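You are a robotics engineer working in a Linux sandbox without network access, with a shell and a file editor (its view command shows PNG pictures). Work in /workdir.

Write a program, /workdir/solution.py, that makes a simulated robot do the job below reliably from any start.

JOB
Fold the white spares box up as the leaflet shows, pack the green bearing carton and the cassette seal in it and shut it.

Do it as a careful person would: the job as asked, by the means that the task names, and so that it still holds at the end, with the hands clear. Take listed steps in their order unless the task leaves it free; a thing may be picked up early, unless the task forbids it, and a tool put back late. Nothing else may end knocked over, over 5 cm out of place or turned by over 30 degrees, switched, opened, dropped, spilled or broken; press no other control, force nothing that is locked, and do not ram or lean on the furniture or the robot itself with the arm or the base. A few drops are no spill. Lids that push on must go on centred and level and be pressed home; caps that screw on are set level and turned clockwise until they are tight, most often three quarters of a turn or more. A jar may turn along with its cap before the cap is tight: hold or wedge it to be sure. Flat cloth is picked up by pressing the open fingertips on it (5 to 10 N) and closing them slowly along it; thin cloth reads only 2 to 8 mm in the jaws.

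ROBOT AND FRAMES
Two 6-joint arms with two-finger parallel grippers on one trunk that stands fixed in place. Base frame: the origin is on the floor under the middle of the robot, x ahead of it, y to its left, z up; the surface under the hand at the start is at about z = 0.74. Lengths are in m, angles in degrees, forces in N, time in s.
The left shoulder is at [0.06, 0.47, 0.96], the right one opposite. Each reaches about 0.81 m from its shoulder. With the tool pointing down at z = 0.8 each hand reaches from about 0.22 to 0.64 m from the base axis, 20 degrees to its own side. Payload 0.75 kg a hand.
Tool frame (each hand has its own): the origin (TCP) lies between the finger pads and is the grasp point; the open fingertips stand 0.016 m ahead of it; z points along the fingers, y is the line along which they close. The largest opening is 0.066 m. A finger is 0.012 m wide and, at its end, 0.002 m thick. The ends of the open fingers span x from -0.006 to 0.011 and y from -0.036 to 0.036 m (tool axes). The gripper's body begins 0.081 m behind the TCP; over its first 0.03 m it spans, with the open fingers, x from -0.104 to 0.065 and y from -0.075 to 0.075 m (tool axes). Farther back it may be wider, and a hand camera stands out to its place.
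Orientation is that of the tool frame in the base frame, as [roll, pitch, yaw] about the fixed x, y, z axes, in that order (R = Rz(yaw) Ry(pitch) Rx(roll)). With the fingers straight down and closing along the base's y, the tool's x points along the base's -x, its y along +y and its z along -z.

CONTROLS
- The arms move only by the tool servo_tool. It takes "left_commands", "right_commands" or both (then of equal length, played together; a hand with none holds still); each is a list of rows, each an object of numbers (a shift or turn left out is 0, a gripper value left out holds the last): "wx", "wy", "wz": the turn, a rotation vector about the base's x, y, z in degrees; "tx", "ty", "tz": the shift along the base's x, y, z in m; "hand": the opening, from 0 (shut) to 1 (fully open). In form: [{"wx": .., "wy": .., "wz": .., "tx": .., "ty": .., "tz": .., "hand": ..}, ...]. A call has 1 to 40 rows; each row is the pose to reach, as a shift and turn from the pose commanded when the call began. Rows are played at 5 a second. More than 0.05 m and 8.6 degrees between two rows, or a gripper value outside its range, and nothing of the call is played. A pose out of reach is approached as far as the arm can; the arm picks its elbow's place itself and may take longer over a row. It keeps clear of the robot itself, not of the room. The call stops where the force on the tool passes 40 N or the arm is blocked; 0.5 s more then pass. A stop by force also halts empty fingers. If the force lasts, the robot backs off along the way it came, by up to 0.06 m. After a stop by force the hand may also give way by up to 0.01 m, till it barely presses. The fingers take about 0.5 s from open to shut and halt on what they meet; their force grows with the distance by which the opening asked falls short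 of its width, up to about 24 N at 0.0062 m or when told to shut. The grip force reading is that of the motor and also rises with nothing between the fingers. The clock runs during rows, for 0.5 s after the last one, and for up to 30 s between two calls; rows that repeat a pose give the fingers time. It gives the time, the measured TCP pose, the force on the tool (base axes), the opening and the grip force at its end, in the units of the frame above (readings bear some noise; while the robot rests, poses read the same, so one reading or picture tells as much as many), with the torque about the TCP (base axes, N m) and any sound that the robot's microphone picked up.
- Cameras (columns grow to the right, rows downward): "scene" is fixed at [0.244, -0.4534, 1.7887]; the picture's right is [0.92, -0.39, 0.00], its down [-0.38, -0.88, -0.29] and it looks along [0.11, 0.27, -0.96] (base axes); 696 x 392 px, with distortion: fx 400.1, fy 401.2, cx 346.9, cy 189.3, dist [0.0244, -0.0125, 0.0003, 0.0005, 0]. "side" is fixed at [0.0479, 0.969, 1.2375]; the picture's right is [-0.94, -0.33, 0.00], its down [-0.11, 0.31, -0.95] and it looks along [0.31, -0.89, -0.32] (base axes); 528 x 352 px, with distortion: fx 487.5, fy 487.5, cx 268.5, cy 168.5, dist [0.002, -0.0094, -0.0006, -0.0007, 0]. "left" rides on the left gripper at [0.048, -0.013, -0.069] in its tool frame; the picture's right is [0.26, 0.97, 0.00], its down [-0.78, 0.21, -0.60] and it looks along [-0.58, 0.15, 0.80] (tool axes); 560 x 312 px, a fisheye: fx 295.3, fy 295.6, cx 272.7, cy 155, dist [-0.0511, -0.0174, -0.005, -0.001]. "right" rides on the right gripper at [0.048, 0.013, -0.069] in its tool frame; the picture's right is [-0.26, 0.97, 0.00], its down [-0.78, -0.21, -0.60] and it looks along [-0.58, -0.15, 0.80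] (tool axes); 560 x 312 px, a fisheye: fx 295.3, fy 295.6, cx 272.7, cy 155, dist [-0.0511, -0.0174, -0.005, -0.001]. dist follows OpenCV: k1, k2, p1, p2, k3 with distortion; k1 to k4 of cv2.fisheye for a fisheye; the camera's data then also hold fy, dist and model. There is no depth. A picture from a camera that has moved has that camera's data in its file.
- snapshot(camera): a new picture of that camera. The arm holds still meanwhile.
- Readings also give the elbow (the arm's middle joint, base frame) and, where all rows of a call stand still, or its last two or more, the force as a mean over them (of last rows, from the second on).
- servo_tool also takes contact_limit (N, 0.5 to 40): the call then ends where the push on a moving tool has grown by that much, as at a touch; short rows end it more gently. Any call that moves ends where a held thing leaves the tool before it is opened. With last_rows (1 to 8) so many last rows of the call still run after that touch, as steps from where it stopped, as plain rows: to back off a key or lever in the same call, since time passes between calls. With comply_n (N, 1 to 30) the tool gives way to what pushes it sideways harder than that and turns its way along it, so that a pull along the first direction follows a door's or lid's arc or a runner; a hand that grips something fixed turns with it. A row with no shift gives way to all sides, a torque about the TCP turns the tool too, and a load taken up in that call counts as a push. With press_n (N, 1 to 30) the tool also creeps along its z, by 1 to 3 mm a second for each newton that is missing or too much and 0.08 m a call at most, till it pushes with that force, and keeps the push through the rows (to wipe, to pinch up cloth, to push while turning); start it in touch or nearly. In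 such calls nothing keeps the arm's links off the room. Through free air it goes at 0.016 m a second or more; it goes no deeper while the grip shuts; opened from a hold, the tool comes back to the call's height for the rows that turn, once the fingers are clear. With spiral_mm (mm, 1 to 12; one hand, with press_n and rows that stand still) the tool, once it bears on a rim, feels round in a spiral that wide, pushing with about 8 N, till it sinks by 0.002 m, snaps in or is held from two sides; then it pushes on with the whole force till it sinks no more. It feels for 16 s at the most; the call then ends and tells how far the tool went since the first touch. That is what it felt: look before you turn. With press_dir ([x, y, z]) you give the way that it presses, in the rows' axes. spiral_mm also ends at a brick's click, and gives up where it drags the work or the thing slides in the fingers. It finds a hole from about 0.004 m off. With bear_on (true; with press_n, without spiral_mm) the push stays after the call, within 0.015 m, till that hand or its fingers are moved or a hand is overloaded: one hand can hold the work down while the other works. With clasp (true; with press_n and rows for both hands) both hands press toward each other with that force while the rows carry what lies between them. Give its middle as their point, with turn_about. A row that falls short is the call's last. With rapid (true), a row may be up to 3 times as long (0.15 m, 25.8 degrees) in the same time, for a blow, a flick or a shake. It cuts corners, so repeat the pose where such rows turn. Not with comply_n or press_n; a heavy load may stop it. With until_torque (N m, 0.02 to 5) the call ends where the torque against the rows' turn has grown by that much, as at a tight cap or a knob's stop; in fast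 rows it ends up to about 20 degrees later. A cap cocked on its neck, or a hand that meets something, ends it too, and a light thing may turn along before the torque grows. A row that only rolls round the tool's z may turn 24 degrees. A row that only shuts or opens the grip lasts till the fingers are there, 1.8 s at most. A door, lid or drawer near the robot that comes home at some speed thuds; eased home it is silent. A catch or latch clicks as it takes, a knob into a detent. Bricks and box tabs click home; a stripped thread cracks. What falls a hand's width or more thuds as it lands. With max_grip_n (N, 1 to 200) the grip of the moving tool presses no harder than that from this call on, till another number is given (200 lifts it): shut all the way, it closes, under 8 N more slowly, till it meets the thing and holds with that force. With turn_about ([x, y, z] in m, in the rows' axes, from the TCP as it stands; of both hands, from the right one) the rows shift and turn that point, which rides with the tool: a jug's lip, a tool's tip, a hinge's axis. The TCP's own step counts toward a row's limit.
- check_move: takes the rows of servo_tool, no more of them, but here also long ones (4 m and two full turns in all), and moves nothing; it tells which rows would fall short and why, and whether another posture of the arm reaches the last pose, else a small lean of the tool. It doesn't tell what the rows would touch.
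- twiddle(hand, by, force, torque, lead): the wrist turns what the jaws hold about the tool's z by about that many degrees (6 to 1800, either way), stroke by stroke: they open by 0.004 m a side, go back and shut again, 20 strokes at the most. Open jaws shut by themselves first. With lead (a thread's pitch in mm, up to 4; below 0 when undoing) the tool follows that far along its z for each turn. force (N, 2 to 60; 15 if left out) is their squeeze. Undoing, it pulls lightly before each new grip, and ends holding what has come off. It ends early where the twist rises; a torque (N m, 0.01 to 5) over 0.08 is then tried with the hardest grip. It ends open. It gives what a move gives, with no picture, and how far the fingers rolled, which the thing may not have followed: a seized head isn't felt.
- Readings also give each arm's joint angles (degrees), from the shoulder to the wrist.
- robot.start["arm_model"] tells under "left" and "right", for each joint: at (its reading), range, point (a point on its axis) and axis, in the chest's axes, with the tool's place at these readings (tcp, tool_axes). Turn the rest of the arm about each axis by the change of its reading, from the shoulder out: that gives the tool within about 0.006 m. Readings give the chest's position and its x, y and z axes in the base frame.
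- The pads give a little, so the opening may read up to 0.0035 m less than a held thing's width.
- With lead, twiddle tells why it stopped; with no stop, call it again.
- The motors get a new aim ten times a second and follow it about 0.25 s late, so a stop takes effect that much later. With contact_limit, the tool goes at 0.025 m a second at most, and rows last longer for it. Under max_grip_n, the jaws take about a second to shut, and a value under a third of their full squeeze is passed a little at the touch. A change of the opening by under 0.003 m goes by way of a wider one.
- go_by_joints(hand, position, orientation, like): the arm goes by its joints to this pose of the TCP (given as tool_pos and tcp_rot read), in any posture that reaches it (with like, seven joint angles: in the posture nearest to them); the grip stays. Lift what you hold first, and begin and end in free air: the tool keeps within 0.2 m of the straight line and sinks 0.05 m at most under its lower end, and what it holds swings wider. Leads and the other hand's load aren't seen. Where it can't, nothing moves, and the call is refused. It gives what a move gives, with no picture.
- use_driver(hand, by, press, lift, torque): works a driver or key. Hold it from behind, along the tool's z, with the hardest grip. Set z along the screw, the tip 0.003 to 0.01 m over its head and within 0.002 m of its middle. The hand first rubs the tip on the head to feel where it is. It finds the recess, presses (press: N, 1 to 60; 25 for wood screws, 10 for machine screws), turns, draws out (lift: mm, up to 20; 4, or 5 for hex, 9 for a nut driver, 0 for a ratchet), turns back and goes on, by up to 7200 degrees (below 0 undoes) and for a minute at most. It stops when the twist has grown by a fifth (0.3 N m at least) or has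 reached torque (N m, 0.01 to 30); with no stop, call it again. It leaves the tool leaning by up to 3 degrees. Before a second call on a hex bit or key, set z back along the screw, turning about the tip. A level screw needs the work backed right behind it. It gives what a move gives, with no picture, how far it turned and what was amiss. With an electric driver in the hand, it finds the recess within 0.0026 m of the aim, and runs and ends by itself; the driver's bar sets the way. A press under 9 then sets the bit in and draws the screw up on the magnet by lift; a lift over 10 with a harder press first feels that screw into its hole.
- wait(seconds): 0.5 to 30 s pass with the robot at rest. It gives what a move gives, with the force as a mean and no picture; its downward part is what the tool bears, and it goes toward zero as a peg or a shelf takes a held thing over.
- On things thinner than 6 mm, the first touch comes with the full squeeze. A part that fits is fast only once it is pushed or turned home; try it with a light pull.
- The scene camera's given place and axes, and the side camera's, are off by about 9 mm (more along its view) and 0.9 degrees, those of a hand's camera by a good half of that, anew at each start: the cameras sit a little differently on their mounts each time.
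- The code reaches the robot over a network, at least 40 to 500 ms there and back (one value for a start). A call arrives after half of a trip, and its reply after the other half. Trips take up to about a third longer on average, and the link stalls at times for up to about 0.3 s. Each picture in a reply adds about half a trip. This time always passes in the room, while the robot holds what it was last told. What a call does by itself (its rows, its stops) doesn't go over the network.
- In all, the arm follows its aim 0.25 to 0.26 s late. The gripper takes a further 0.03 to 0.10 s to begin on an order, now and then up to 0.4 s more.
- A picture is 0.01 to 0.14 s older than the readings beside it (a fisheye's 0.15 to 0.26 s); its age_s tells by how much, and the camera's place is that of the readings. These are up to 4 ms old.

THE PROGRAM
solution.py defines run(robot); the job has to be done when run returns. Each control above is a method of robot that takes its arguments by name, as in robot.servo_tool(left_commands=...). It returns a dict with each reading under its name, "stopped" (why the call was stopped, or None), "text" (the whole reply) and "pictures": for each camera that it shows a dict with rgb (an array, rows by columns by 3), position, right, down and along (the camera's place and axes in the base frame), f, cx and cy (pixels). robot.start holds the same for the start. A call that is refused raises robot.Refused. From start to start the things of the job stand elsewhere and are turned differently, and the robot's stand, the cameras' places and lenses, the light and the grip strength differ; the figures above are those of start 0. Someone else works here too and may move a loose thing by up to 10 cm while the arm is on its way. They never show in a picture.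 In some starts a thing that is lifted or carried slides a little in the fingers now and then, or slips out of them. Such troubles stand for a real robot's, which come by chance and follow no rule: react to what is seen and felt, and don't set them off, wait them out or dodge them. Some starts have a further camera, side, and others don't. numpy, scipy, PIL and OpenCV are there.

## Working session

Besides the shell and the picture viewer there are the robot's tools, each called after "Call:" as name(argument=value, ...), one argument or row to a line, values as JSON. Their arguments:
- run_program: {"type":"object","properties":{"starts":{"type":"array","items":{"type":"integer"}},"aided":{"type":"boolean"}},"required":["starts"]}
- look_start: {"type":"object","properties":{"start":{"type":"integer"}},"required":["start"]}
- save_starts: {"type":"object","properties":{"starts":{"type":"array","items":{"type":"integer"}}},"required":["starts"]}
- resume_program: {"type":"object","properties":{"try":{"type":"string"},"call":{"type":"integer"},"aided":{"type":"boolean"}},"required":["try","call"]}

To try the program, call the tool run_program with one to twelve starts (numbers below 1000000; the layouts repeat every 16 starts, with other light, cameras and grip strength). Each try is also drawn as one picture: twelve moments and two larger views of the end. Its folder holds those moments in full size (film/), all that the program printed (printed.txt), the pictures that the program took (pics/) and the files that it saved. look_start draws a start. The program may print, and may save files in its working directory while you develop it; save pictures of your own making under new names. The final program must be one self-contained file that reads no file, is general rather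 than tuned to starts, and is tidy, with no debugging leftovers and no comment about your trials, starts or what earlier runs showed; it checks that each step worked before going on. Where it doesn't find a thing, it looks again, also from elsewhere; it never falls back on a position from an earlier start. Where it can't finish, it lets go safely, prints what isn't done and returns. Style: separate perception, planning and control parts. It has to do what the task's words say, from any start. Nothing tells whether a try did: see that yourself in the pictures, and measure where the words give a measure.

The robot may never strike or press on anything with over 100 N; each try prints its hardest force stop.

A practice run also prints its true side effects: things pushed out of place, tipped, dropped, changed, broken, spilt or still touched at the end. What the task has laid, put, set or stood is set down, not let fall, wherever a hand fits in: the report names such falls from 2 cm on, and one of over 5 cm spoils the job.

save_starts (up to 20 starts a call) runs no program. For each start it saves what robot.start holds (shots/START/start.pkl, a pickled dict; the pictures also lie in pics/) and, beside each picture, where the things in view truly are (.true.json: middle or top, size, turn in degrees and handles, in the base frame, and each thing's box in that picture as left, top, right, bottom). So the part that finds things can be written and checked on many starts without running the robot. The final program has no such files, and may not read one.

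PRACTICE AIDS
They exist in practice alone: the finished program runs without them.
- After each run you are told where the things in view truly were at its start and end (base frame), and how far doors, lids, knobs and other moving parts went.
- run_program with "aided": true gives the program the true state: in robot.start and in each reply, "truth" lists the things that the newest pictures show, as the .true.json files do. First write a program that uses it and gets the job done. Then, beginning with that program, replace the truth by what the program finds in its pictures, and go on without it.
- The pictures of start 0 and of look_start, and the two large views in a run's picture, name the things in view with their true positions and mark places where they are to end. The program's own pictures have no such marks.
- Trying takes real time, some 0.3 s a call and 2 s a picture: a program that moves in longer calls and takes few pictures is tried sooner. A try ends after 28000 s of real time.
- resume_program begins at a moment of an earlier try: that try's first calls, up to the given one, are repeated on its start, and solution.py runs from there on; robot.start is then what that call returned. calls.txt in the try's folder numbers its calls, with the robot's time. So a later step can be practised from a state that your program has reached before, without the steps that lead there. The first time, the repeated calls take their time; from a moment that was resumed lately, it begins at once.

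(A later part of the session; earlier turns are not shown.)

```bash
cd /workdir; sed -n 268,288p dev/e_plan.py; cat dev/d_control.py dev/dbg.py dev/fake.py dev/build.py
```

```text
        for yaw, tilt, roll in product((90, -90), (40, 34) if raised else (8, 16), range(-40, 41, 8)):
            R = self.lean(toward + yaw, tilt, toward, roll)
            middle = FULL_OPEN / 2 * across(R, inward) + 0.0048 * abs(R[2, 0]) * EZ
            ways = [Way(swung(grasp, (pivot, -axis), a) + middle, R, FULL_OPEN,
                        None if raised else turn(-axis, a) @ (7 * inward + 1.5 * EZ)) for a in angles]
            options.append((abs(roll) / 10 + abs(tilt - 40 * raised) / 3, ways, in_free_air(ways[::7])))
        ways = self.choose(hand, options)
        outside = ways[0].by(-(0.026 if raised else 0.009) * inward, push=None)
        return [outside.by(0.02 * EZ), outside, *ways]

    def side_fold(self, side, most):
        """The jaws close on a side as its edge comes up and lean over with it; then the outer finger presses it
        down to `most`. The last four waypoints let it come back."""
        bearing, rest, options = 0 if side == "far" else 180, self.tracker.angle(side), []
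        out, depth = self.axes() @ rot_z(bearing) @ EX, np.clip(50 * np.sin(rest * RAD) - 1.5, 8, 17)

        def wall(along, angle, lever):
            return self.at(0, along, 1.4 + lever * np.sin(angle * RAD)) + (96.5 + lever * np.cos(angle * RAD)) * out / 1000

        for yaw, roll, along in product((90, -90), (0, -10, 10, -20, 20), (0, -40, 40)):
            upright = self.lean(bearing + yaw, 0, bearing, roll)
# ======================================================================================
# Control: fingertip paths, with the joints' sag and friction made up for
# ======================================================================================

ROW_TIME = 0.2
SAG = np.array([0, 2.2, 1.8, 6.0, 2.5, 0])
FRICTION = np.array([0.15, 0.0, 0.25, 0.1, 0.2, 0.15])
LOAD_FRICTION = np.array([0, 1.8, 1.1, 3.0, 2.0, 0])
STIFFNESS = np.array([43, 265, 227, 10, 37, 10])


class Way:
    """A waypoint: the point between the fingertips, the tool's axes, the opening and the force that
    the tips are to exert (None: as before), and the time to stay there."""

    def __init__(self, tip=None, R=None, width=None, push=None, pause=0.0):
        self.tip, self.R, self.width, self.push, self.pause = tip, R, width, push, pause

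    def by(self, shift=0.0, **changed):
        return Way(**{**vars(self), "tip": self.tip + shift, **changed})


class Arm:
    """What one arm reads, what it is meant to do, and what it was told in order to do so."""

    def __init__(self, hand, start):
        self.hand = hand
        self.kin = Kinematics(start["arm_model"][hand], np.array(start["chest position"]))
        self.read(start)
        self.aim_width = self.width
        self.anchor()

    def read(self, reply):
        R = Rotation.from_euler("xyz", reply[self.hand + "_tcp_rot"], degrees=True).as_matrix()
        self.q = self.kin.inverse(np.array(reply[self.hand + "_tool_pos"]), R)
        self.width = reply[self.hand + "_width"]
        self.force = np.array(reply[self.hand + "_force"])

    def anchor(self):
        """Take the measured posture as the aim."""
        self.aim, self.lag, self.push, self.adrift = self.q.copy(), np.zeros(6), np.zeros(3), True
        self.told = self.kin.forward(self.command_for(self.q, self.lag, self.push))[:2]

    def command_for(self, q, lag, push):
        levers = self.kin.levers(q)
        tcp, R, points, axes = self.kin.forward(q)
        bend = np.degrees(np.cross(axes, tcp + R[:, 2] * TIP_AHEAD - points) @ push / STIFFNESS)
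        return q + bend - SAG * levers + lag * (FRICTION + LOAD_FRICTION * np.abs(levers))

    def learn(self, before):
        """After a move through free air, put what is left of the error down to the commanded pose."""
        error = self.q - self.aim
        if not self.adrift:
            stuck_short = (np.abs(self.q - before) < 0.1) & (error * self.lag > 0)
            error = np.where(stuck_short, 0, np.clip(0.8 * error, -0.6, 0.6))
        self.told, self.adrift = self.kin.forward(self.kin.inverse(*self.told) + error)[:2], False


class Motion:
    """Plays fingertip paths, given in the true frame that the tracker has worked out."""

    def __init__(self, robot, arms, tracker):
        self.robot, self.arms, self.tracker = robot, arms, tracker
        self.reply, self.clicks = robot.start, 0

    def call(self, name, **arguments):
        self.reply = getattr(self.robot, name)(**arguments)
        self.clicks += self.reply["text"].count("click")
        if "left_tool_pos" in self.reply:
            for arm in self.arms.values():
                arm.read(self.reply)
        return self.reply

    def pose(self, hand):
        """Where the fingertips are."""
        return self.tracker.tip_pose(hand, self.arms[hand].q)

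    def aim(self, hand):
        """Where the fingertips are meant to be."""
        return self.tracker.tip_pose(hand, self.arms[hand].aim)

    def rows_of(self, hand, ways, speed, spin, each=None):
        """Cut a path into steps of one row's time."""
        (tip, R), width, push, steps = self.aim(hand), self.arms[hand].aim_width, self.arms[hand].push, []
        for way in ways:
            shift = np.zeros(3) if way.tip is None else np.asarray(way.tip) - tip
            swing = np.zeros(3) if way.R is None else to_rotvec(way.R @ R.T)
            grow = 0 if way.width is None else way.width - width
            load = np.zeros(3) if way.push is None else np.asarray(way.push) - push
            seconds = each or max(np.linalg.norm(shift) / speed, np.linalg.norm(swing) / spin,
                                  np.linalg.norm(load) / 15, 0.01)
            count = int(np.ceil(seconds / ROW_TIME))
            steps += [(tip + shift * u, from_rotvec(swing * u) @ R, width + grow * u, push + load * u)
                      for u in np.arange(1, count + 1) / count]
            steps += steps[-1:] * round(way.pause / ROW_TIME)
            tip, R, width, push = steps[-1]
        return steps

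    def move(self, speed=0.12, spin=28, free=(), **paths):
        """Play the hands' paths together. Hands named in `free` end in free air, so their error is learnt."""
        self.play({hand: self.rows_of(hand, ways, speed, spin) for hand, ways in paths.items()}, free)

    def together(self, seconds, **paths):
        """Play paths of equally many waypoints in step with each other."""
        self.play({hand: self.rows_of(hand, ways, None, None, seconds / len(ways)) for hand, ways in paths.items()})

    def play(self, steps, free=()):
        count = max(map(len, steps.values()))
        plans, before = {}, {hand: self.arms[hand].q.copy() for hand in steps}
        for hand, rows in steps.items():
            arm, plans[hand] = self.arms[hand], []
            lag, last = arm.lag, arm.q if hand in free else arm.aim
            for tip, R, width, push in rows + rows[-1:] * (count - len(rows)):
                q = self.tracker.joints_for(hand, tip, R)
                if arm.kin.margin(q) < -4:
                    raise Setback(f"the {hand} hand cannot reach {np.round(tip, 3)}")
                lag, last = np.clip(lag + (q - last) / 0.12, -1, 1), q
                plans[hand].append((q, lag, width, push, arm.kin.forward(arm.command_for(q, lag, push))[:2]))
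        self.send(plans)
        for hand in free:
            self.arms[hand].learn(before[hand])

    def send(self, plans):
        """Send the planned rows, 40 a call, halving any step that is too long for one row."""
        hands, rows = list(plans), []
        last = {hand: self.arms[hand].told for hand in hands}
        for entries in zip(*plans.values()):
            entries = dict(zip(hands, entries))
            gaps = {h: (e[4][0] - last[h][0], to_rotvec(e[4][1] @ last[h][1].T)) for h, e in entries.items()}
            parts = int(max(max(np.linalg.norm(d) / 0.049, np.linalg.norm(w) / 8.4) for d, w in gaps.values())) + 1
            rows += [{h: (*entries[h][:4], (last[h][0] + d * u, from_rotvec(w * u) @ last[h][1]))
                      for h, (d, w) in gaps.items()} for u in np.arange(1, parts + 1) / parts]
            last = {hand: entries[hand][4] for hand in hands}
        for first in range(0, len(rows), 40):
            batch, commands = rows[first:first + 40], {}
            for hand in hands:
                p0, R0 = self.arms[hand].told
                commands[hand + "_commands"] = [
                    dict(zip(("tx", "ty", "tz", "wx", "wy", "wz", "hand"),
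                             map(float, (*(p - p0), *to_rotvec(R @ R0.T), np.clip(width / FULL_OPEN, 0, 1)))))
                    for _, _, width, _, (p, R) in (row[hand] for row in batch)]
            reply = self.call("servo_tool", **commands)
            for hand in hands:
                arm = self.arms[hand]
                arm.aim, arm.lag, arm.aim_width, arm.push, arm.told = batch[-1][hand]
            if reply["stopped"] or "out of reach" in reply["text"]:
                for arm in self.arms.values():
                    arm.anchor()
                raise Setback(reply["stopped"] or "a pose is out of reach")

    def settle(self, tolerance=0.0012, tries=4, **targets):
        """Correct hands in free air until their fingertips are at the target points."""
        for _ in range(tries):
            off = [hand for hand, tip in targets.items() if np.linalg.norm(self.pose(hand)[0] - tip) > tolerance]
            if not off:
                return
            self.move(free=off, **{hand: [Way(targets[hand])] for hand in off})

    def go(self, speed=0.15, tolerance=None, **paths):
        """Move through free air, and settle at the end if a tolerance is given."""
        self.move(speed=speed, spin=35, free=list(paths), **paths)
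        if tolerance:
            self.settle(tolerance, **{hand: self.aim(hand)[0] for hand in paths})




# ---- development aids
import pickle, time, glob, os, traceback
np.set_printoptions(precision=4,suppress=True,linewidth=170)
TRUE={'front wall':'front','wall top':'rim','inner wall':'inner','back wall':'back','lid':'lid','lid flap':'flap','left side':'far','right side':'near','left front ear':'far front ear','right front ear':'near front ear','left back ear':'far back ear','right back ear':'near back ear','left lid wing':'far wing','right lid wing':'near wing'}
def things(o):
    t=o.get('truth',[]); return t['things'] if isinstance(t,dict) else t
def true_angles(o): return {TRUE[t['name'][17:]]:t['now'] for t in things(o) if t['name'][17:] in TRUE}
def true_box(o):
    for t in things(o):
        if t['name']=='white spares box': return np.array([*t['centre'],wrap(t['yaw']-180),t['tilt']])
def short(n): return ''.join(w[0] for w in n.split()) if ' ' in n else n
def overlay(tr,cams,scale=2):
    out=[];k=0; ag=tr.agree
    for cam in cams:
        im=cv2.resize(cam.rgb[...,::-1].copy(),None,fx=scale,fy=scale,interpolation=cv2.INTER_CUBIC)
        idx,px,mark=cam.marks
        for u,a,m in zip(px,ag[k:k+len(idx)],mark): cv2.circle(im,tuple(((u+.5)*scale-.5).round().astype(int)),1,[(0,255,0),(255,255,0),(255,0,0),(0,255,255)][m] if a else (0,0,255),-1)
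        k+=len(idx); out.append(im)
    return out
class Logged:
    def __init__(s,robot,n=0): s.r=robot; s.start=robot.start; s.Refused=robot.Refused; s.n=n; s.pics={}
    def __getattr__(s,name):
        def f(**k):
            o=getattr(s.r,name)(**k); s.n+=1
            if name=='snapshot': s.pics[k['camera']]=o
            if o.get('stopped') or any(w in o['text'] for w in('sound','reach','heard','click')): print('   !',s.n,(o.get('stopped') or '')[:80],[l[:90] for l in o['text'].split('\n') if not l.startswith(('left_','right_','chest','time','stop')) and 'joints allow' not in l])
            return o
        return f
CUR=[]; SHOWN={}; VERB=[1]; KEEP=[1]
def N(): return CUR[0].motion.robot.n
_est=Tracker.estimate
def _est2(s,cams,doubts):
    if not CUR: return _est(s,cams,doubts)
    o=CUR[0].motion.robot.pics.get('scene',{}); A=true_angles(o); b=true_box(o)
    if KEEP[0]:
        light=[{k:v for k,v in vars(c).items() if k not in('tints','warm','plain','light','marks')}|{'hid':np.packbits(np.isnan(c.light))} for c in cams]
        pickle.dump((s,light,doubts,A,b),open(f'es_{N():03d}.pkl','wb'))
    t=time.time(); e=_est(s,cams,doubts)
    sh=[]
    for c in cams:
        er,H,w=s.measure_box(c,0.003,F_PANEL>=0); m=c.marks[2]!=GROOVE; sh.append(f'{c.name[0]}{((np.abs(er)<2)&(w>0))[m].mean() if m.any() else 0:.2f}/{m.sum()}')
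    out=f'{N():4d}  est {" ".join(sh)} box {(s.x[PLACE]*[1e3,1e3,1]).round(1)}'
    if b is not None: out+=f' err {((s.x[PLACE]-b[[0,1,3]])*[1e3,1e3,1]).round(1)}'
    for k in CREASES:
        if k in doubts or abs(s.angle(k)-A.get(k,s.angle(k)))>5: out+=f' {short(k)}={s.angle(k):.0f}~{s.spread(k)[0]:.1f}'+(f'({share(e,k):.2f})' if k in doubts else '')+(f'T{A[k]:.0f}' if k in A else '')
    print(out+f' {time.time()-t:.1f}s'); return e
Tracker.estimate=_est2
_fb=Tracker.fit_box
def save(c,tag):
    rb=c.motion.robot; rep=c.motion.reply; c.motion.robot=c.motion.reply=None
    pickle.dump((c,rb.n),open(f'ck_{tag}.pkl','wb')); c.motion.robot,c.motion.reply=rb,rep
class _U(pickle.Unpickler):
    def find_class(s,m,n): return globals()[n] if n in globals() and not m.startswith(('numpy','scipy','builtins')) else super().find_class(m,n)
def _dumps_ok():
    import sys,types
    m=Tracker.__module__
    if m not in sys.modules or not hasattr(sys.modules[m],'Tracker'):
        mod=types.ModuleType('solx'); mod.__dict__.update(globals()); sys.modules['solx']=mod
        for v in list(globals().values()):
            if isinstance(v,type) and v.__module__==m: v.__module__='solx'
def begin(robot,ck=None):
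    _dumps_ok(); CUR.clear()
    if ck:
        c,n=_U(open(glob.glob(f'/workdir/runs/{ck[0]}*/ck_{ck[1]}.pkl')[0],'rb')).load()
        c.motion.robot=Logged(robot,n); c.motion.reply=robot.start
    else: c=Job(Logged(robot))
    CUR.append(c); return c
def where(c,tag='',hands=HANDS):
    s=f'{N():4d}    {tag}'
    for h in hands:
        p=c.plan.local(c.motion.pose(h)[0]); a=c.plan.local(c.motion.aim(h)[0]); s+=f' | {h[0]} {p.round().astype(int)} e{(p-a).round(1)} F{c.arms[h].force.round().astype(int)} w{c.arms[h].width*1e3:.0f}'
    A=true_angles(c.motion.reply); b=true_box(c.motion.reply)
    if A: s+=' '+' '.join(f'{short(k)}={v:.0f}' for k,v in sorted(A.items()) if abs(v-SHOWN.get(k,0))>1.6)+(f' [{b[0]*1e3:.0f} {b[1]*1e3:.0f} {b[2]*1e3:.0f} {b[3]:.0f} {b[4]:.0f}]' if b is not None else '')
    SHOWN.update({k:v for k,v in A.items() if abs(v-SHOWN.get(k,0))>1.6}); print(s)
_call=Motion.call; _move=Motion.move; INFREE=[0]
def _move2(s,speed=0.12,spin=28,free=(),**paths):
    if free or not CUR or not VERB[0]: return _move(s,speed,spin,free,**paths)
    if len(paths)==1 and VERB[0]>1:
        (h,ways),=paths.items()
        for k in range(0,len(ways),VERB[0]-1): _move(s,speed,spin,free,**{h:ways[k:k+VERB[0]-1]}); where(CUR[0],f'w{k}',[h])
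        return
    _move(s,speed,spin,free,**paths); where(CUR[0],'mv',list(paths))
Motion.move=_move2
_choose=Planner.choose
def _choose2(s,hand,options,others=(),touching=True):
    t=time.time(); who=traceback.extract_stack()[-2].name
    try: r=_choose(s,hand,options,others,touching)
    except Setback:
        print('        choose',who,hand,'failed',round(s.least_room))
        other=s.other_balls(hand,others)
        res=sorted(((min(rs:=[s.room(hand,s.joints(hand,w),w.width,other,f,touching) for w,f in p]),i,rs,p) for i,(_,_,p) in enumerate(options)),key=lambda e:-e[0])
        for _,i,rs,p in res[:2]:
            j=int(np.argmin(rs)); print('          option',i,np.round(rs),'worst q',s.joints(hand,p[j][0]).round(),'tip',s.local(p[j][0].tip).round())
        raise
    way=r if isinstance(r,Way) else r[0]; R=s.axes().T@way.R
    d=f'{who} {hand} room {s.least_room:.0f} tilt {np.degrees(np.arccos(np.clip(-R[2,2],-1,1))):.0f} to {bearing_of(R[:,2]):.0f} br {bearing_of(-R[:,0]):.0f}'
    if d!=SHOWN.get(who) and (s.least_room<VERB[0]*6 or VERB[0]>1): print(f'        {d} tip {s.local(way.tip).round()} ({time.time()-t:.1f}s)')
    SHOWN[who]=d; return r
Planner.choose=_choose2
_find=Item.find
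def _find2(s,cam,limits,within=np.inf):
    r=_find(s,cam,limits,within)
    if CUR:
        T=[t for t in things(CUR[0].motion.robot.pics.get(cam.name,{})) if s.name in t['name']]
        if cam.name!='scene' or not r or SHOWN.get(s.name) is None or np.abs(SHOWN[s.name]-s.place)[:2].max()>.004:
            print(f'{N():4d}    {s.name} by {cam.name}: {r} q{s.quality:.2f}',s.place,'true',(T[0]['centre'],T[0].get('yaw')) if T else '')
        SHOWN[s.name]=s.place
    return r
Item.find=_find2
_co=Job.carry_out
def _co2(s,step):
    k=[x.name for x in s.steps()].index(step.name); save(s,str(k))
    print(f'== {k} {step.name}: call {N()} t={s.motion.reply.get("time_s",0):.0f}'); _co(s,step)
    if k>=STOP[0]: raise GiveUp('asked to stop')
Job.carry_out=_co2; STOP=[99]
def auto(ck=None,stop=99,verb=1):
    def run(robot):
        STOP[0]=stop; VERB[0]=verb; c=begin(robot,ck)
        if not ck: c.run()
        else:
            try:
                for step in c.steps()[ck[1]:]: c.carry_out(step)
            except GiveUp as e: print('GIVEUP',e)
        save(c,'end'); print('END call',N(),'t',c.motion.reply.get('time_s'),{short(k):round(c.tracker.angle(k)) for k in CREASES})
    return run
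"""Kinematic stand-in for the robot: checks all plans offline on layouts. usage: fake.py starts..."""
import sys,pickle,json,glob,numpy as np,os,types,time
os.chdir('/workdir/tmp')
mod=types.ModuleType('solx'); sys.modules['solx']=mod; G=mod.__dict__
exec(compile(open('/workdir/dev/core.py').read()+open('/workdir/dev/dbg.py').read(),'solution.py','exec'),G)
globals().update({k:v for k,v in G.items() if k[0]!='_'})
class Fake:
    class Refused(Exception): pass
    def __init__(s,n): s.start=pickle.load(open(f'/workdir/shots/{n}/start.pkl','rb')); s.rep={k:v for k,v in s.start.items() if k!='truth'}; s.rep['text']=''; s.rep['stopped']=None
def call(m,name,**k): return m.robot.r.rep
def send(m,plans):
    m.robot.n+=1; m.rows=getattr(m,'rows',0)+max(map(len,plans.values()))
    for h,p in plans.items():
        a=m.arms[h]; a.aim,a.lag,a.aim_width,a.push,a.told=p[-1]; a.q=a.aim.copy(); a.width=a.aim_width
        if a.width==0 and getattr(CUR[0],'now',None) and h=='left': a.width=CUR[0].now.size
        if h=='left' and abs(a.width-.010)<1e-6: m.clicks=2
Motion.call=call; Motion.send=send; Motion.move=G['_move']; G['save']=lambda *a:None
def survey(c,doubts):
    c.park()
    if not c.failed:
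        for k,v in doubts.items(): c.tracker.expect(k,v[1],1)
    if doubts: c.travel('right',c.plan.view_of(next(iter(doubts)),[])); c.park()
    c.now=None; c.furnish()
def attempt(c,action,doubts):
    c.failed=False
    try: action()
    except Setback as e: print('   SETBACK',e); c.draw_back()
    c.survey(doubts)
def find_item(c,item): c.now=item
Job.survey=survey; Job.attempt=attempt; Cell.peek=lambda *a,**k:None; Cell.find_item=find_item; Cell.picture=lambda c,n:None; Item.find=lambda *a:True
def co(c,step):
    goal=c.plan.station(step.station); print('  -',step.name) if os.environ.get('V') else None
    if (np.abs(c.tracker.x[PLACE]-goal)>(.014,.014,5)).any(): c.attempt(lambda:c.move_box(goal),{})
    c.attempt(lambda:step.action(0),step.doubts)
for n in map(int,sys.argv[1:]):
    t=time.time(); rb=Fake(n); c=begin(rb); tr=c.tracker; T={}; SHOWN.clear(); VERB[0]=float(os.environ.get('ROOM',0.5))
    for q in glob.glob(f'/workdir/shots/{n}/pics/*.true.json'):
        j=json.load(open(q)); T.update({t['name']:t for t in (j['things'] if isinstance(j,dict) else j)})
    cam=tr.take_in('scene',rb.start['pictures']['scene']); tr.table_edge=find_table_edge(cam)
    b=T['white spares box']; tr.x[PLACE]=*b['centre'][:2],wrap(b['yaw']-180)
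    for it,k in((c.carton,'green bearing carton'),(c.seal,'cassette seal')): it.place=np.array([*T[k]['centre'][:2],T[k]['yaw']])
    tray=[v for k,v in T.items() if 'tray' in k][0]; c.tray=(np.array([*tray['centre'][:2],TABLE_Z]),tray['yaw'],np.array([*np.array(tray['size'][:2])/2+.003,.013]))
    c.furnish(); print('layout',n,'edge',round(tr.table_edge,3))
    c.motion.go(**{h:[c.plan.park(h)] for h in HANDS})
    for step in c.steps(): co(c,step)
    print('   rows',c.motion.rows,'sim s',c.motion.rows/5,'cpu',round(time.time()-t))
import sys,glob
parts=sorted(glob.glob('/workdir/dev/[a-f]_*.py'))
src=''.join(open(p).read() for p in parts)
open('/workdir/dev/core.py','w').write(src)
if len(sys.argv)>1 and sys.argv[1]=='final': open('/workdir/solution.py','w').write(src.rstrip()+'\n')
elif len(sys.argv)>1: open('/workdir/solution.py','w').write(src+open('/workdir/dev/dbg.py').read()+open(sys.argv[1]).read())
```

```bash
cd /workdir; cat dev/c_percept.py
```

```text
# ======================================================================================
# Perception: one filter holds the box's place and folds, and the errors of arms and cameras
# ======================================================================================

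PLACE = [0, 1, 5]
# What an edge of the card looks like: a brown cut face, a bright or a warm face before the table, a scored line.
RIDGE, BRIGHT, WARM, GROOVE = range(4)


def profiles(image, pixels, normal, offsets):
    spots = pixels[:, None] + normal[:, None] * offsets[None, :, None]
    return map_coordinates(image, [spots[..., 1], spots[..., 0]], order=1, mode="constant", cval=np.nan)


def peaks(score, offsets):
    """Offset and height of the best inner peak in each row; height 0 where there is none."""
    with np.errstate(invalid="ignore"):
        inner = (score[:, 1:-1] >= score[:, :-2]) & (score[:, 1:-1] >= score[:, 2:])
    k = np.where(inner, score[:, 1:-1], 0).argmax(1)
    row = np.arange(len(score))
    a, b, c = (np.nan_to_num(score[row, k + i]) for i in range(3))
    fine = np.clip((a - c) / (2 * (a - 2 * b + c) - 1e-9), -0.5, 0.5)
    return offsets[k + 1] + fine * (offsets[1] - offsets[0]), np.where(inner[row, k], b, 0)


def strength(camera, pixels, normal, mark, reach):
    """Offsets across each edge, and how clearly its mark shows there (1: beyond doubt)."""
    far, near = (10, 4) if camera.fisheye else (5, 3)
    offsets = np.arange(-np.ceil(2 * reach) - 10, np.ceil(2 * reach) + 11) / 2
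    score = np.zeros((len(mark), len(offsets) - 20))
    for kind in range(4):
        rows = mark == kind
        line = profiles(camera.warm if kind in (RIDGE, WARM) else camera.light, pixels[rows], normal[rows], offsets)

        def at(step):
            return line[:, 10 + step:len(offsets) - 10 + step]

        score[rows] = ((at(0) - np.maximum(at(-far), at(far))) / (0.10 if camera.fisheye else 0.04) if kind == RIDGE else
                       (at(-2) - at(2)) / 0.17 if kind == BRIGHT else
                       (at(-near) - at(near)) / 0.035 if kind == WARM else
                       (np.minimum(at(-6), at(6)) - at(0)) / 0.045)
    return offsets[10:-10], score


def share(edges, crease=None):
    """Of the edge points that should show, all or those that turn with a crease, the share that do."""
    index, agree = edges
    agree = agree if crease is None else agree[F_MOVED_BY[crease][index]]
    return agree.sum() / (len(agree) + 2)


def top_view(camera, image, z, cell=0.004):
    """A picture redrawn on the level plane at height z, with the x and y of its rows and columns."""
    xs, ys = np.arange(0.1, 0.9, cell), np.arange(-0.85, 0.6, cell)
    pixels = camera.project(np.stack([*np.meshgrid(xs, ys, indexing="ij"), np.full((len(xs), len(ys)), z)], -1))
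    return map_coordinates(image, [pixels[..., 1], pixels[..., 0]], order=1, cval=np.nan), xs, ys


def find_table_edge(camera):
    """The x of the table's near edge: where the dark gap before it ends."""
    top, xs, ys = top_view(camera, camera.light, TABLE_Z)
    level = np.array([np.nanmedian(np.r_[row[(ys > -0.7) & (ys < 0.35)], 0]) for row in top])
    rise = np.minimum(level[4:], np.percentile(level[(xs > 0.4) & (xs < 0.65)], 20)) - level[:-4]
    return xs[2:-2][np.argmax(rise * (xs[2:-2] > 0.21) * (xs[2:-2] < 0.42))]


def find_tray(camera):
    """Middle, heading and half sizes of the blue tray, or None."""
    top, xs, ys = top_view(camera, camera.tints[..., 2] - camera.tints[..., 1], TABLE_Z + 0.008)
    blue = (np.nan_to_num(top) > 0.35) & (xs < 0.78)[:, None] & (ys > -0.4)
    count, labels, stats, _ = cv2.connectedComponentsWithStats(blue.astype(np.uint8))
    if count < 2 or stats[1:, 4].max() < 200:
        return None
    rows, columns = np.nonzero(labels == 1 + stats[1:, 4].argmax())
    middle, size, heading = cv2.minAreaRect(np.c_[xs[rows], ys[columns]].astype(np.float32))
    return np.array([*middle, TABLE_Z]), heading, np.array([size[0] / 2 + 0.003, size[1] / 2 + 0.003, 0.013])


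class Item:
    """A thing to be packed: a square or a ring-shaped prism of one colour, lying flat."""

    FOOT = TABLE_Z + 0.0035

    def __init__(self, name, size, height, square):
        self.name, self.size, self.height, self.square = name, size, height, square
        self.place, self.handled = None, False
        turns = np.arange(45, 360, 90) * RAD if square else np.arange(0, 360, 15) * RAD
        self.outline = np.c_[np.cos(turns), np.sin(turns), 0 * turns] * size / 2 * (2 ** 0.5 if square else 1)

    def block(self):
        return np.array([*self.place[:2], self.FOOT]), self.place[2], np.array([self.size / 2, self.size / 2, self.height])

    def likeness(self, camera):
        """For each pixel: 1 where it has the item's colour, -1 where it cannot be the item, between where it may."""
        red, _, blue = np.moveaxis(camera.tints, 2, 0)
        bright = np.clip((camera.light - np.nanmedian(camera.light)) / 0.3, -1, 1)
        green, brown = np.minimum(-red - 0.08, -blue - 0.02) / 0.06, (red - 0.08 - 0.06 * np.maximum(bright, 0)) / 0.08
        own, other = np.clip([green, brown] if self.square else [brown, green], 0, 1)
        other = np.maximum(other, np.clip((blue - 0.3) / 0.2, 0, 1))
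        grey = 0.3 * bright if self.square else -0.4 - 0.6 * bright
        return np.nan_to_num(own + (1 - own) * (grey * (1 - other) - other))

    def cover(self, camera, place, corner, shape, grow=1.0):
        """The item's silhouette in a window of the picture."""
        def filled(scale, levels):
            points = np.vstack([scale * self.outline @ rot_z(place[2]).T + [*place[:2], self.FOOT + z] for z in levels])
            hull = cv2.convexHull((16 * (camera.project(points) - corner)).astype(np.int32))
            return cv2.fillConvexPoly(np.zeros(shape, np.uint8), hull, 255, cv2.LINE_AA, 4) / 255

        mask = filled(grow, (0, self.height))
        return mask if self.square or grow > 1 else mask * (1 - filled(0.66, [0]) * filled(0.66, [self.height]))

    def find(self, camera, limits, within=np.inf):
        """Look for the item in a picture, short of the `limits` in x and y and no farther than `within` from its
        last place; say whether it shows."""
        like, best = self.likeness(camera), (0.2, None)
        blobs = cv2.morphologyEx((like > 0.5).astype(np.uint8), cv2.MORPH_OPEN, np.ones((4, 4) if camera.fisheye else (2, 2)))
        count, _, stats, middles = cv2.connectedComponentsWithStats(blobs)
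        for k in 1 + np.argsort(-stats[1:, 4])[:40]:
            spot = camera.on_plane(middles[k:k + 1], self.FOOT + self.height)[0]
            span = self.size * camera.focal[0] / np.linalg.norm(spot - camera.place)
            if not (0.2 < spot[0] < limits[0] and -0.45 < spot[1] < limits[1] and 0.03 < stats[k, 4] / span ** 2 < 1.6):
                continue
            if self.place is not None and np.linalg.norm(spot[:2] - self.place[:2]) > within:
                continue
            corner = np.maximum(middles[k] - 1.5 * span, 0).astype(int)
            window = like[corner[1]:corner[1] + int(3 * span), corner[0]:corner[0] + int(3 * span)]

            def match(place):
                return (self.cover(camera, place, corner, window.shape) * window).sum()

            moves = np.array([move for move in product((0, -1, 1), (0, -1, 1), (0, -1, 1) if self.square else (0,))])
            place = np.array([*spot[:2], 0.0])
            for step, twist in ((0.012, 30), (0.008, 20), (0.005, 10), (0.003, 6), (0.002, 4), (0.001, 2), (0.0006, 1)):
                place = max(place + moves * [step, step, twist], key=match)
            inside, around = (self.cover(camera, place, corner, window.shape, grow) for grow in (1.0, 1.5))
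            stray = ((window > 0.5) * (around - inside)).sum()
            best = max(best, ((match(place) - stray) / inside.sum(), place), key=lambda entry: entry[0])
        self.quality = best[0]
        if best[1] is not None:
            self.place = best[1]
        return best[1] is not None


class Tracker:
    """An iterated Kalman filter on picture edges. Lengths in m, angles in degrees."""

    def __init__(self, arms):
        self.arms, self.casts = arms, {}
        blocks = [("box", [1, 1, 3e-4, 0.05, 0.05, 90]), ("scene", [0.008] * 2 + [0.012] + [0.7] * 3),
                  ("scene jitter", [3e-4] * 3 + [0.01] * 3)] + [(name, [0.3]) for name in CREASES]
        for hand in HANDS:
            blocks += [(hand + " joints", [0.8, 0.8, 0.8, 2.5, 2.5, 2.5]), (hand + " tool", [0.002] * 3),
                       (hand + " mount", [0.005] * 3 + [0.4] * 3), (hand + " local", [0.0012] * 3 + [0.2] * 3)]
        ends = np.cumsum([len(sigma) for _, sigma in blocks])
        self.at = {name: np.arange(end - len(sigma), end) for (name, sigma), end in zip(blocks, ends)}
        self.sigma = np.concatenate([sigma for _, sigma in blocks])
        self.reset()

    def reset(self):
        self.x, self.P = np.zeros(len(self.sigma)), np.diag(self.sigma ** 2)
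        self.x[2] = TABLE_Z + CARD / 2
        self.seen_from = {hand: (np.zeros(3), np.eye(3)) for hand in HANDS}
        self.table_edge = 0.0

    def __getitem__(self, name):
        return self.x[self.at[name]]

    def angle(self, crease):
        return float(self[crease][0])

    def spread(self, name):
        return np.sqrt(np.diag(self.P)[self.at[name]])

    def forget(self, index, value, sigma):
        self.x[index] = value
        self.P[index, :] = self.P[:, index] = 0
        self.P[index, index] = np.square(sigma)

    def expect(self, crease, angle, sigma):
        self.forget(self.at[crease], angle, sigma)

    def loosen(self, shift, twist, bend=0.0):
        """The box may have slid, and its folded creases may have crept."""
        folded = [self.at[name][0] for name in CREASES if abs(self.angle(name)) > 8]
        self.P[PLACE, PLACE] += np.square([shift, shift, twist])
        self.P[folded, folded] += bend ** 2

    def box_frame(self):
        x = self["box"]
        return from_rotvec([x[3], x[4], 0]) @ rot_z(x[5]), x[:3]

    def frames(self, **changed):
        return panel_frames({**{name: self.angle(name) for name in CREASES}, **changed}, *self.box_frame())

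    # ---- arms and cameras

    def kinship(self, hand, tcp, R):
        """How much of the error found in the hand's last picture holds at this pose."""
        tcp0, R0 = self.seen_from[hand]
        return np.exp(-np.linalg.norm(tcp - tcp0) / 0.25 - np.linalg.norm(R - R0) / 2.5)

    def tool_pose(self, hand, q):
        tcp, R, _, _ = self.arms[hand].kin.forward(q + self[hand + " joints"])
        local = self[hand + " local"] * self.kinship(hand, *self.arms[hand].kin.forward(q)[:2])
        return tcp + R @ self[hand + " tool"] + local[:3], from_rotvec(local[3:]) @ R

    def tip_pose(self, hand, q):
        tcp, R = self.tool_pose(hand, q)
        return tcp + R[:, 2] * TIP_AHEAD, R

    def joints_for(self, hand, tip, R):
        kin, local = self.arms[hand].kin, np.zeros(6)
        for _ in range(2):
            plain = from_rotvec(-local[3:]) @ R
            tcp = tip - R[:, 2] * TIP_AHEAD - local[:3] - plain @ self[hand + " tool"]
            q = kin.inverse(tcp, plain) - self[hand + " joints"]
            local = self[hand + " local"] * self.kinship(hand, *kin.forward(q)[:2])
        return q

    def take_in(self, name, picture):
        """Make a camera of a new picture, and renew the part of its error that is not lasting."""
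        camera = Camera(picture)
        camera.name, camera.given = name, (camera.place, camera.axes)
        if name == "scene":
            index, keep = self.at["scene jitter"], 0.0
        else:
            place, axes = camera_mount(name)
            R = camera.axes @ axes.T
            tcp = camera.place - R @ place
            camera.q, camera.width = self.arms[name].kin.inverse(tcp, R), self.arms[name].width
            index, keep = self.at[name + " local"], 0.97 * self.kinship(name, tcp, R)
            self.seen_from[name] = (tcp, R)
        self.x[index] *= keep
        self.P[index, :] *= keep
        self.P[:, index] *= keep
        self.P[index, index] += (1 - keep ** 2) * self.sigma[index] ** 2
        self.place(camera)
        hidden, rgb = self.hidden(camera), camera.rgb + 4.0
        tints = np.log(gaussian_filter(rgb, (1.2, 1.2, 0) if camera.fisheye else (0.8, 0.8, 0)))
        tints -= tints[..., 1:2]
        camera.tints = np.where(hidden[..., None], np.nan, tints - self.casts.setdefault(name, np.median(tints[~hidden], 0)))
        camera.warm = camera.tints[..., 0] - camera.tints[..., 2]
        camera.plain = gaussian_filter(np.log(rgb.mean(2)), 0.7)
        camera.light = np.where(hidden, np.nan, camera.plain)
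        return camera

    def place(self, camera):
        """Put a camera where the filter has it; return how its shift and turn follow from the state."""
        A = np.zeros((6, len(self.x)))
        if camera.name == "scene":
            error = self["scene"] + self["scene jitter"]
            camera.place, camera.axes = camera.given[0] + error[:3], from_rotvec(error[3:]) @ camera.given[1]
            A[:, self.at["scene"]] = A[:, self.at["scene jitter"]] = np.diag([1, 1, 1, RAD, RAD, RAD])
            return A
        hand = camera.name
        (tcp, R), (place, axes), mount = self.tool_pose(hand, camera.q), camera_mount(hand), self[hand + " mount"]
        camera.place, camera.axes = tcp + R @ (place + mount[:3]), R @ from_rotvec(mount[3:]) @ axes
        _, _, points, directions = self.arms[hand].kin.forward(camera.q + self[hand + " joints"])
        A[:, self.at[hand + " joints"]] = RAD * np.c_[np.cross(directions, camera.place - points), directions].T
        A[:3, self.at[hand + " tool"]] = A[:3, self.at[hand + " mount"][:3]] = R
        A[3:, self.at[hand + " mount"][3:]] = RAD * R
        A[:3, self.at[hand + " local"][:3]] = np.eye(3)
        A[:, self.at[hand + " local"][3:]] = RAD * np.c_[np.cross(np.eye(3), camera.place - tcp), np.eye(3)].T
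        return A

    def hidden(self, camera):
        """Mask of what the robot covers in a picture, and of a fisheye's dark rim."""
        mask = np.zeros(camera.rgb.shape[:2], np.uint8)
        for hand, arm in self.arms.items():
            if hand == camera.name:
                tcp, R = self.tool_pose(hand, camera.q)
                for side in (-1, 1):
                    hull = finger_hull(side, camera.width)
                    for k in (0, 4, 8):
                        cloud = hull[k:k + 8, None] + (hull[k:k + 8] - hull[k:k + 8, None]) * 0.5
                        pixels = camera.project(tcp + cloud.reshape(-1, 3) @ R.T)
                        cv2.fillConvexPoly(mask, cv2.convexHull(np.clip(pixels, -2e3, 2e3).astype(np.int32)), 1)
                continue
            tcp, R = self.tool_pose(hand, arm.q)
            joints = arm.kin.forward(arm.q + self[hand + " joints"])[2]
            balls = hand_balls(hand, arm.width)
            balls = [(tcp + R @ b[:3], b[3] + 0.002) for b in balls] + [
                (a + (b - a) * u, 0.04 + 0.03 * near_elbow) for a, b in (joints[1:3], joints[[3, 2]])
                for u, near_elbow in zip(np.linspace(0, 1, 13), np.linspace(0, 1, 13) ** 2)]
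            for centre, radius in balls:
                sight = centre - camera.place
                if unit(sight) @ camera.axes[:, 2] > 0.3 and np.linalg.norm(sight) > 1.2 * radius:
                    u = unit(np.cross(sight, camera.axes[:, 1]))
                    a = np.linspace(0, 2 * np.pi, 12)[:, None]
                    ring = centre + radius * (np.cos(a) * u + np.sin(a) * np.cross(unit(sight), u))
                    cv2.fillConvexPoly(mask, cv2.convexHull(camera.project(ring).astype(np.int32)), 1)
        if camera.fisheye:
            v, u = np.indices(mask.shape)
            mask[np.hypot(u - camera.centre[0], v - camera.centre[1]) > 0.9 * camera.focal[0]] = 1
        return cv2.dilate(mask, np.ones((5, 5) if camera.fisheye else (3, 3), np.uint8)) > 0

    # ---- fitting

    def fit(self, measure, reaches):
        """Update the state by `measure(reach)`: errors and their slopes in units of their scatter, and weights."""
        x0, information = self.x.copy(), np.linalg.inv(self.P)
        for reach in reaches:
            error, H, weight = measure(reach)
            step = np.zeros(len(x0))
            for _ in range(4):
                w = weight / (1 + (error - H @ step) ** 2) ** 1.5 / 4
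                total = information + H.T @ (H * w[:, None])
                step = np.linalg.solve(total, H.T @ (w * error) - information @ (self.x - x0))
            self.x = self.x + step
        self.P = np.linalg.inv(total)
        return (np.abs(error - H @ step) < 2) & (weight > 0)

    def fit_fingers(self, camera):
        """Find where the hand's camera sits by the outline of the open fingers; return the share that fits."""
        hand, rows = camera.name, []
        for s in (-1, 1):
            for a, b, n in (((4.8, -0.3, 16), (-4.8, -0.3, 16), 6), ((-4.8, -0.3, 16), (-15.6, 2.7, -14), 14),
                            ((4.8, 1.9, 16), (10.9, 14.9, -14), 14)):
                a, b, inside = (np.array([x, s * (500 * camera.width + y), z]) / 1000 for x, y, z in (a, b, (0, 5, 0)))
                rows += [(a + (b - a) * u, unit(b - a), unit(a + (b - a) * u - inside))
                         for u in (np.arange(n) + 1.2) / (n + 1.4)]
        edge = [np.array(column) for column in zip(*rows)]

        def outline():
            self.place(camera)
            tcp, R = self.tool_pose(hand, camera.q)
            points = tcp + edge[0] @ R.T
            return (R, points, *camera.normals(points, edge[1] @ R.T, edge[2] @ R.T))

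        def measure(reach):
            R, points, pixels, normal = outline()
            offsets = np.arange(-reach - 1.5, reach + 1.6, 0.5)
            light = np.exp(profiles(camera.plain, pixels, normal, offsets))
            error, height = peaks((light[:, 4:] - light[:, :-4]) / light[:, :-4] ** 0.5, offsets[2:-2])
            slope, H = -camera.gradient(points, normal), np.zeros((len(points), len(self.x)))
            H[:, self.at[hand + " mount"]] = np.c_[slope @ R, RAD * np.cross(points - camera.place, slope) @ R]
            return error / max(0.6, reach / 4), H / max(0.6, reach / 4), 1.0 * (height > 1.5)

        _, _, pixels, normal = outline()
        shifts = np.mgrid[-40:41:2, -40:41:2].reshape(2, -1).T
        dark = np.minimum(camera.plain, np.percentile(camera.plain, 8) + 0.9)
        spots = [(pixels + k * normal + shifts[:, None]).round().astype(int) for k in (5, -5)]
        outer, inner = (dark[s[..., 1].clip(0, len(dark) - 1), s[..., 0]] for s in spots)
        shift = shifts[(outer - inner).sum(1).argmax()]
        x0, information = self.x.copy(), np.linalg.inv(self.P)
        index = self.at[hand + " mount"][:3]
        slide = -(camera.axes[:, :2] @ (shift / camera.focal) * 0.095) @ self.tool_pose(hand, camera.q)[1]
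        self.x[index] += slide
        self.P[index, index] += 0.004 ** 2
        share = self.fit(measure, (12, 8, 5, 3, 2)).mean()
        if share < 0.6:
            self.x, self.P = x0, np.linalg.inv(information)
        return share

    def features(self, camera, frames):
        """The points on the card's edges that a picture should show, and the mark that each should make."""
        Rs, ts = (np.array([frame[i] for frame in frames.values()]) for i in (0, 1))
        points, tangents, outward = (np.einsum("nij,nj->ni", Rs[F_PANEL], a) for a in (F_POINT, F_TANGENT, F_NORMAL))
        points, face, parent = points + ts[F_PANEL], Rs[F_PANEL, :, 2], Rs[F_PARENT, :, 2]
        distance = np.linalg.norm(points - camera.place, axis=1)
        sight, scale = (points - camera.place) / distance[:, None], camera.focal[0] / distance
        facing = -(face * sight).sum(1)
        ridge = F_CUT & (-(outward * sight).sum(1) * CARD * scale > (1.0 if camera.fisheye else 0.55))
        flat = ~F_CUT & ((face * parent).sum(1) > 0.985)
        bent = ~F_CUT & ~flat
        outward[bent] = unit(0.2 * outward[bent] - face[bent] - parent[bent])
        points += np.where(bent[:, None], outward, face * (np.sign(facing) * ~ridge)[:, None]) * CARD / 2
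        pixels, normal = camera.normals(points, tangents, outward)
        seen = (pixels > 3).all(1) & (pixels < np.array(camera.light.shape[::-1]) - 4).all(1) & (sight @ camera.axes[:, 2] > 0.4)
        seen &= (ridge | bent | (np.abs(facing) > 0.15)) & (np.abs((tangents * sight).sum(1)) < 0.85)
        k = np.nonzero(seen)[0]
        if not len(k):
            return k, points[k], pixels[k], normal[k], k
        reach, hit = first_hit(frames, camera.place, sight[k])
        beside = camera.rays(pixels[k] + np.clip(0.003 * scale[k], 2.5, 8)[:, None] * normal[k])
        before_table = np.isinf(first_hit(frames, camera.place, beside)[0])
        on_table = camera.place[0] + beside[:, 0] * (TABLE_Z - camera.place[2]) / beside[:, 2] > self.table_edge
        lit = ~bent[k] & (face[k, 2] * np.sign(facing[k]) > 0.7)
        mark = np.select([ridge[k], flat[k], before_table & lit, before_table & on_table], [RIDGE, GROOVE, BRIGHT, WARM], -1)
        keep = (mark >= 0) & ((reach > distance[k] - 0.006) | (hit == F_PANEL[k]))
        k = k[keep]
        return k, points[k], pixels[k], normal[k], mark[keep]

    def in_pixels(self, camera, length):
        """About how many pixels a length on the box takes up."""
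        distance = np.linalg.norm(self["box"][:3] - camera.place)
        return length * camera.focal[0] / (min(distance, 0.2) if camera.fisheye else distance)

    def measure_box(self, camera, reach, chosen):
        """Find each edge within `reach` of where it should be."""
        A, frames = self.place(camera), self.frames()
        index, points, pixels, normal, mark = self.features(camera, frames)
        span = max(self.in_pixels(camera, reach), 2.5)
        offsets, score = strength(camera, pixels, normal, mark, span + 0.5)
        error, height = peaks(score * np.exp(-0.5 * (offsets / span) ** 2), offsets)
        slope = camera.gradient(points, normal)
        H = -np.c_[slope, np.cross(points - camera.place, slope)] @ A
        H[:, :6] += np.c_[slope, RAD * np.cross(points - self["box"][:3], slope)]
        for name in CREASES:
            R, t = frames[name]
            lever = np.cross(points - R @ PANELS[name].pivot - t, slope) @ (R @ PANELS[name].axis)
            H[:, self.at[name][0]] = RAD * lever * F_MOVED_BY[name][index]
        weight = np.clip(1.5 * height - 0.5, 0, 1) * np.array([1, 1, 0.5, 0.5 * (reach < 0.006)])[mark]
        clear, scatter = ~np.isnan(score[:, len(offsets) // 2]) & chosen[index], max(0.6, span / 4)
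        camera.marks = index[clear], pixels[clear], mark[clear]
        return error[clear] / scatter, H[clear] / scatter, weight[clear]

    def fit_box(self, cameras, reach, without=()):
        """Fit the box to pictures; return the edge points that should show, and which of them do."""
        chosen = ~np.any([F_MOVED_BY[name] for name in without] + [F_PANEL < 0], 0)

        def measure(reach):
            return map(np.concatenate, zip(*[self.measure_box(camera, reach, chosen) for camera in cameras]))

        agree = self.fit(measure, [r for r in np.geomspace(0.04, 0.004, 9) if r <= reach] + [0.003, 0.003])
        for camera in cameras:
            self.place(camera)
        index, mark = (np.concatenate([camera.marks[i] for camera in cameras]) for i in (0, 2))
        self.agree = agree
        return index[mark != GROOVE], agree[mark != GROOVE]

    def score(self, cameras, slack, **angles):
        """The evidence for a shape of the box: edges that show count for it, edges that are missing against it."""
        frames, total = self.frames(**angles), 0.0
        for camera in cameras:
            _, _, pixels, normal, mark = self.features(camera, frames)
            span = self.in_pixels(camera, slack)
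            offsets, score = strength(camera, *(a[mark != GROOVE] for a in (pixels, normal, mark)), span)
            shown = (np.clip(score, 0, 1) * (1 - 0.4 * (offsets / (span + 0.5)) ** 2)).max(1)
            total += np.nansum(shown - 0.45)
        return total

    def trial(self, cameras, reach, guess, without=()):
        """Fit from a guess {index in the state: value}; return score, state and edges, and change nothing."""
        kept = self.x.copy(), self.P.copy()
        self.x[list(guess)] = list(guess.values())
        edges = self.fit_box(cameras, reach, without)
        result = (self.score(cameras, 0.002), self.x, self.P, edges)
        self.x, self.P = kept
        for camera in cameras:
            self.place(camera)
        return result

    def search_table(self, camera, turns):
        """The place on the table where the box's silhouette, turned by one of `turns`, fits the scene picture best."""
        (light, xs, ys), warm = top_view(camera, camera.light, TABLE_Z), top_view(camera, camera.warm, TABLE_Z)[0]
        table = (xs > self.table_edge)[:, None] & (xs < 0.7)[:, None] & (ys > -0.7) & (ys < 0.3)
        card = (np.clip((light - np.nanpercentile(light[table], 35)) / 0.4, 0, 1) +
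                np.clip((warm - np.nanpercentile(warm[table], 35)) / 0.04, 0, 1) * (xs > self.table_edge)[:, None])
        card, best = np.nan_to_num(card - 0.9).astype(np.float32), (-np.inf,)
        middle, frames, cell = self["box"][:3], self.frames(), xs[1] - xs[0]
        for twist in turns:
            shape = np.zeros((241, 241), np.uint8)
            for name, (R, t) in frames.items():
                corners = (PANELS[name].outline @ R.T + t - middle) @ rot_z(twist).T + middle - camera.place
                shadow = camera.place + corners * ((TABLE_Z - camera.place[2]) / corners[:, 2:]) - middle
                cv2.fillConvexPoly(shape, (shadow[:, 1::-1] / cell + 120).round().astype(np.int32), 1)
            inner, outer = (change(shape, np.ones((9, 9), np.uint8)) for change in (cv2.erode, cv2.dilate))
            pattern = 2.0 * shape - 0.8 * inner - outer
            score = cv2.filter2D(card, -1, pattern.astype(np.float32), borderType=cv2.BORDER_CONSTANT)[xs < 0.64]
            i, j = np.unravel_index(score.argmax(), score.shape)
            best = max(best, (score[i, j], xs[i], ys[j], wrap(self["box"][5] + twist)))
        return np.array(best[1:])

    def find_blank(self, camera):
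        """Find the table's edge and the flat blank in the scene picture; return the share of its edges that show."""
        self.table_edge = find_table_edge(camera)
        self.x[PLACE] = 0.43, -0.15, 0
        self.forget(PLACE, self.search_table(camera, np.arange(-180, 180, 3)), [0.1, 0.1, 20])
        return share(self.fit_box([camera], 0.02))

    def search_folds(self, cameras, doubts):
        """The likeliest few sets of angles for the creases in `doubts`."""
        random, names = np.random.default_rng(0), list(doubts)
        low, intended, high = np.array(list(doubts.values()), float).T
        kept = [[self.angle(name) for name in names], intended]
        for slack, count, part in ((0.009, 18, 0.0), (0.006, 10, 0.15), (0.004, 8, 0.06)):
            shape = (count * len(names), len(names))
            samples = np.array(kept)[random.integers(len(kept), size=shape[0])]
            fresh = samples + random.normal(0, part * (high - low), shape) if part else np.where(
                random.random(shape) < 0.3 * (len(names) > 1), samples, random.uniform(low, high, shape))
            samples = np.r_[kept, np.clip(fresh, low, high)]
            scores = [self.score(cameras, slack, **dict(zip(names, sample))) for sample in samples]
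            kept = samples[np.argsort(scores)[::-1][:4]]
        return [{self.at[name][0]: angle for name, angle in zip(names, sample)} for sample in kept[:3]]

    def estimate(self, cameras, doubts):
        """Find the box, and the creases in `doubts` {crease: (least, intended, most)}, in pictures, the scene's
        first; return the edges as `fit_box` does."""
        def best_of(results):
            return max(results, key=lambda result: result[0])

        for name, (least, _, most) in doubts.items():
            self.expect(name, self.angle(name), (most - least) / 10)
        placed = self.trial(cameras[:1], 0.017, {}, doubts)
        if share(placed[3]) < 0.65:
            guess = dict(zip(PLACE, self.search_table(cameras[0], np.arange(-48, 49, 3))))
            placed = best_of([placed, self.trial(cameras[:1], 0.013, guess, doubts)])
        self.x[PLACE] = placed[1][PLACE]
        best = self.trial(cameras, 0.013 if doubts else 0.008, {})
        if doubts and min(share(best[3], name) for name in doubts) < 0.75:
            best = best_of([best] + [self.trial(cameras, 0.008, guess) for guess in self.search_folds(cameras, doubts)])
        self.x, self.P = best[1:3]
        for camera in cameras:
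            self.place(camera)
        return best[3]
```

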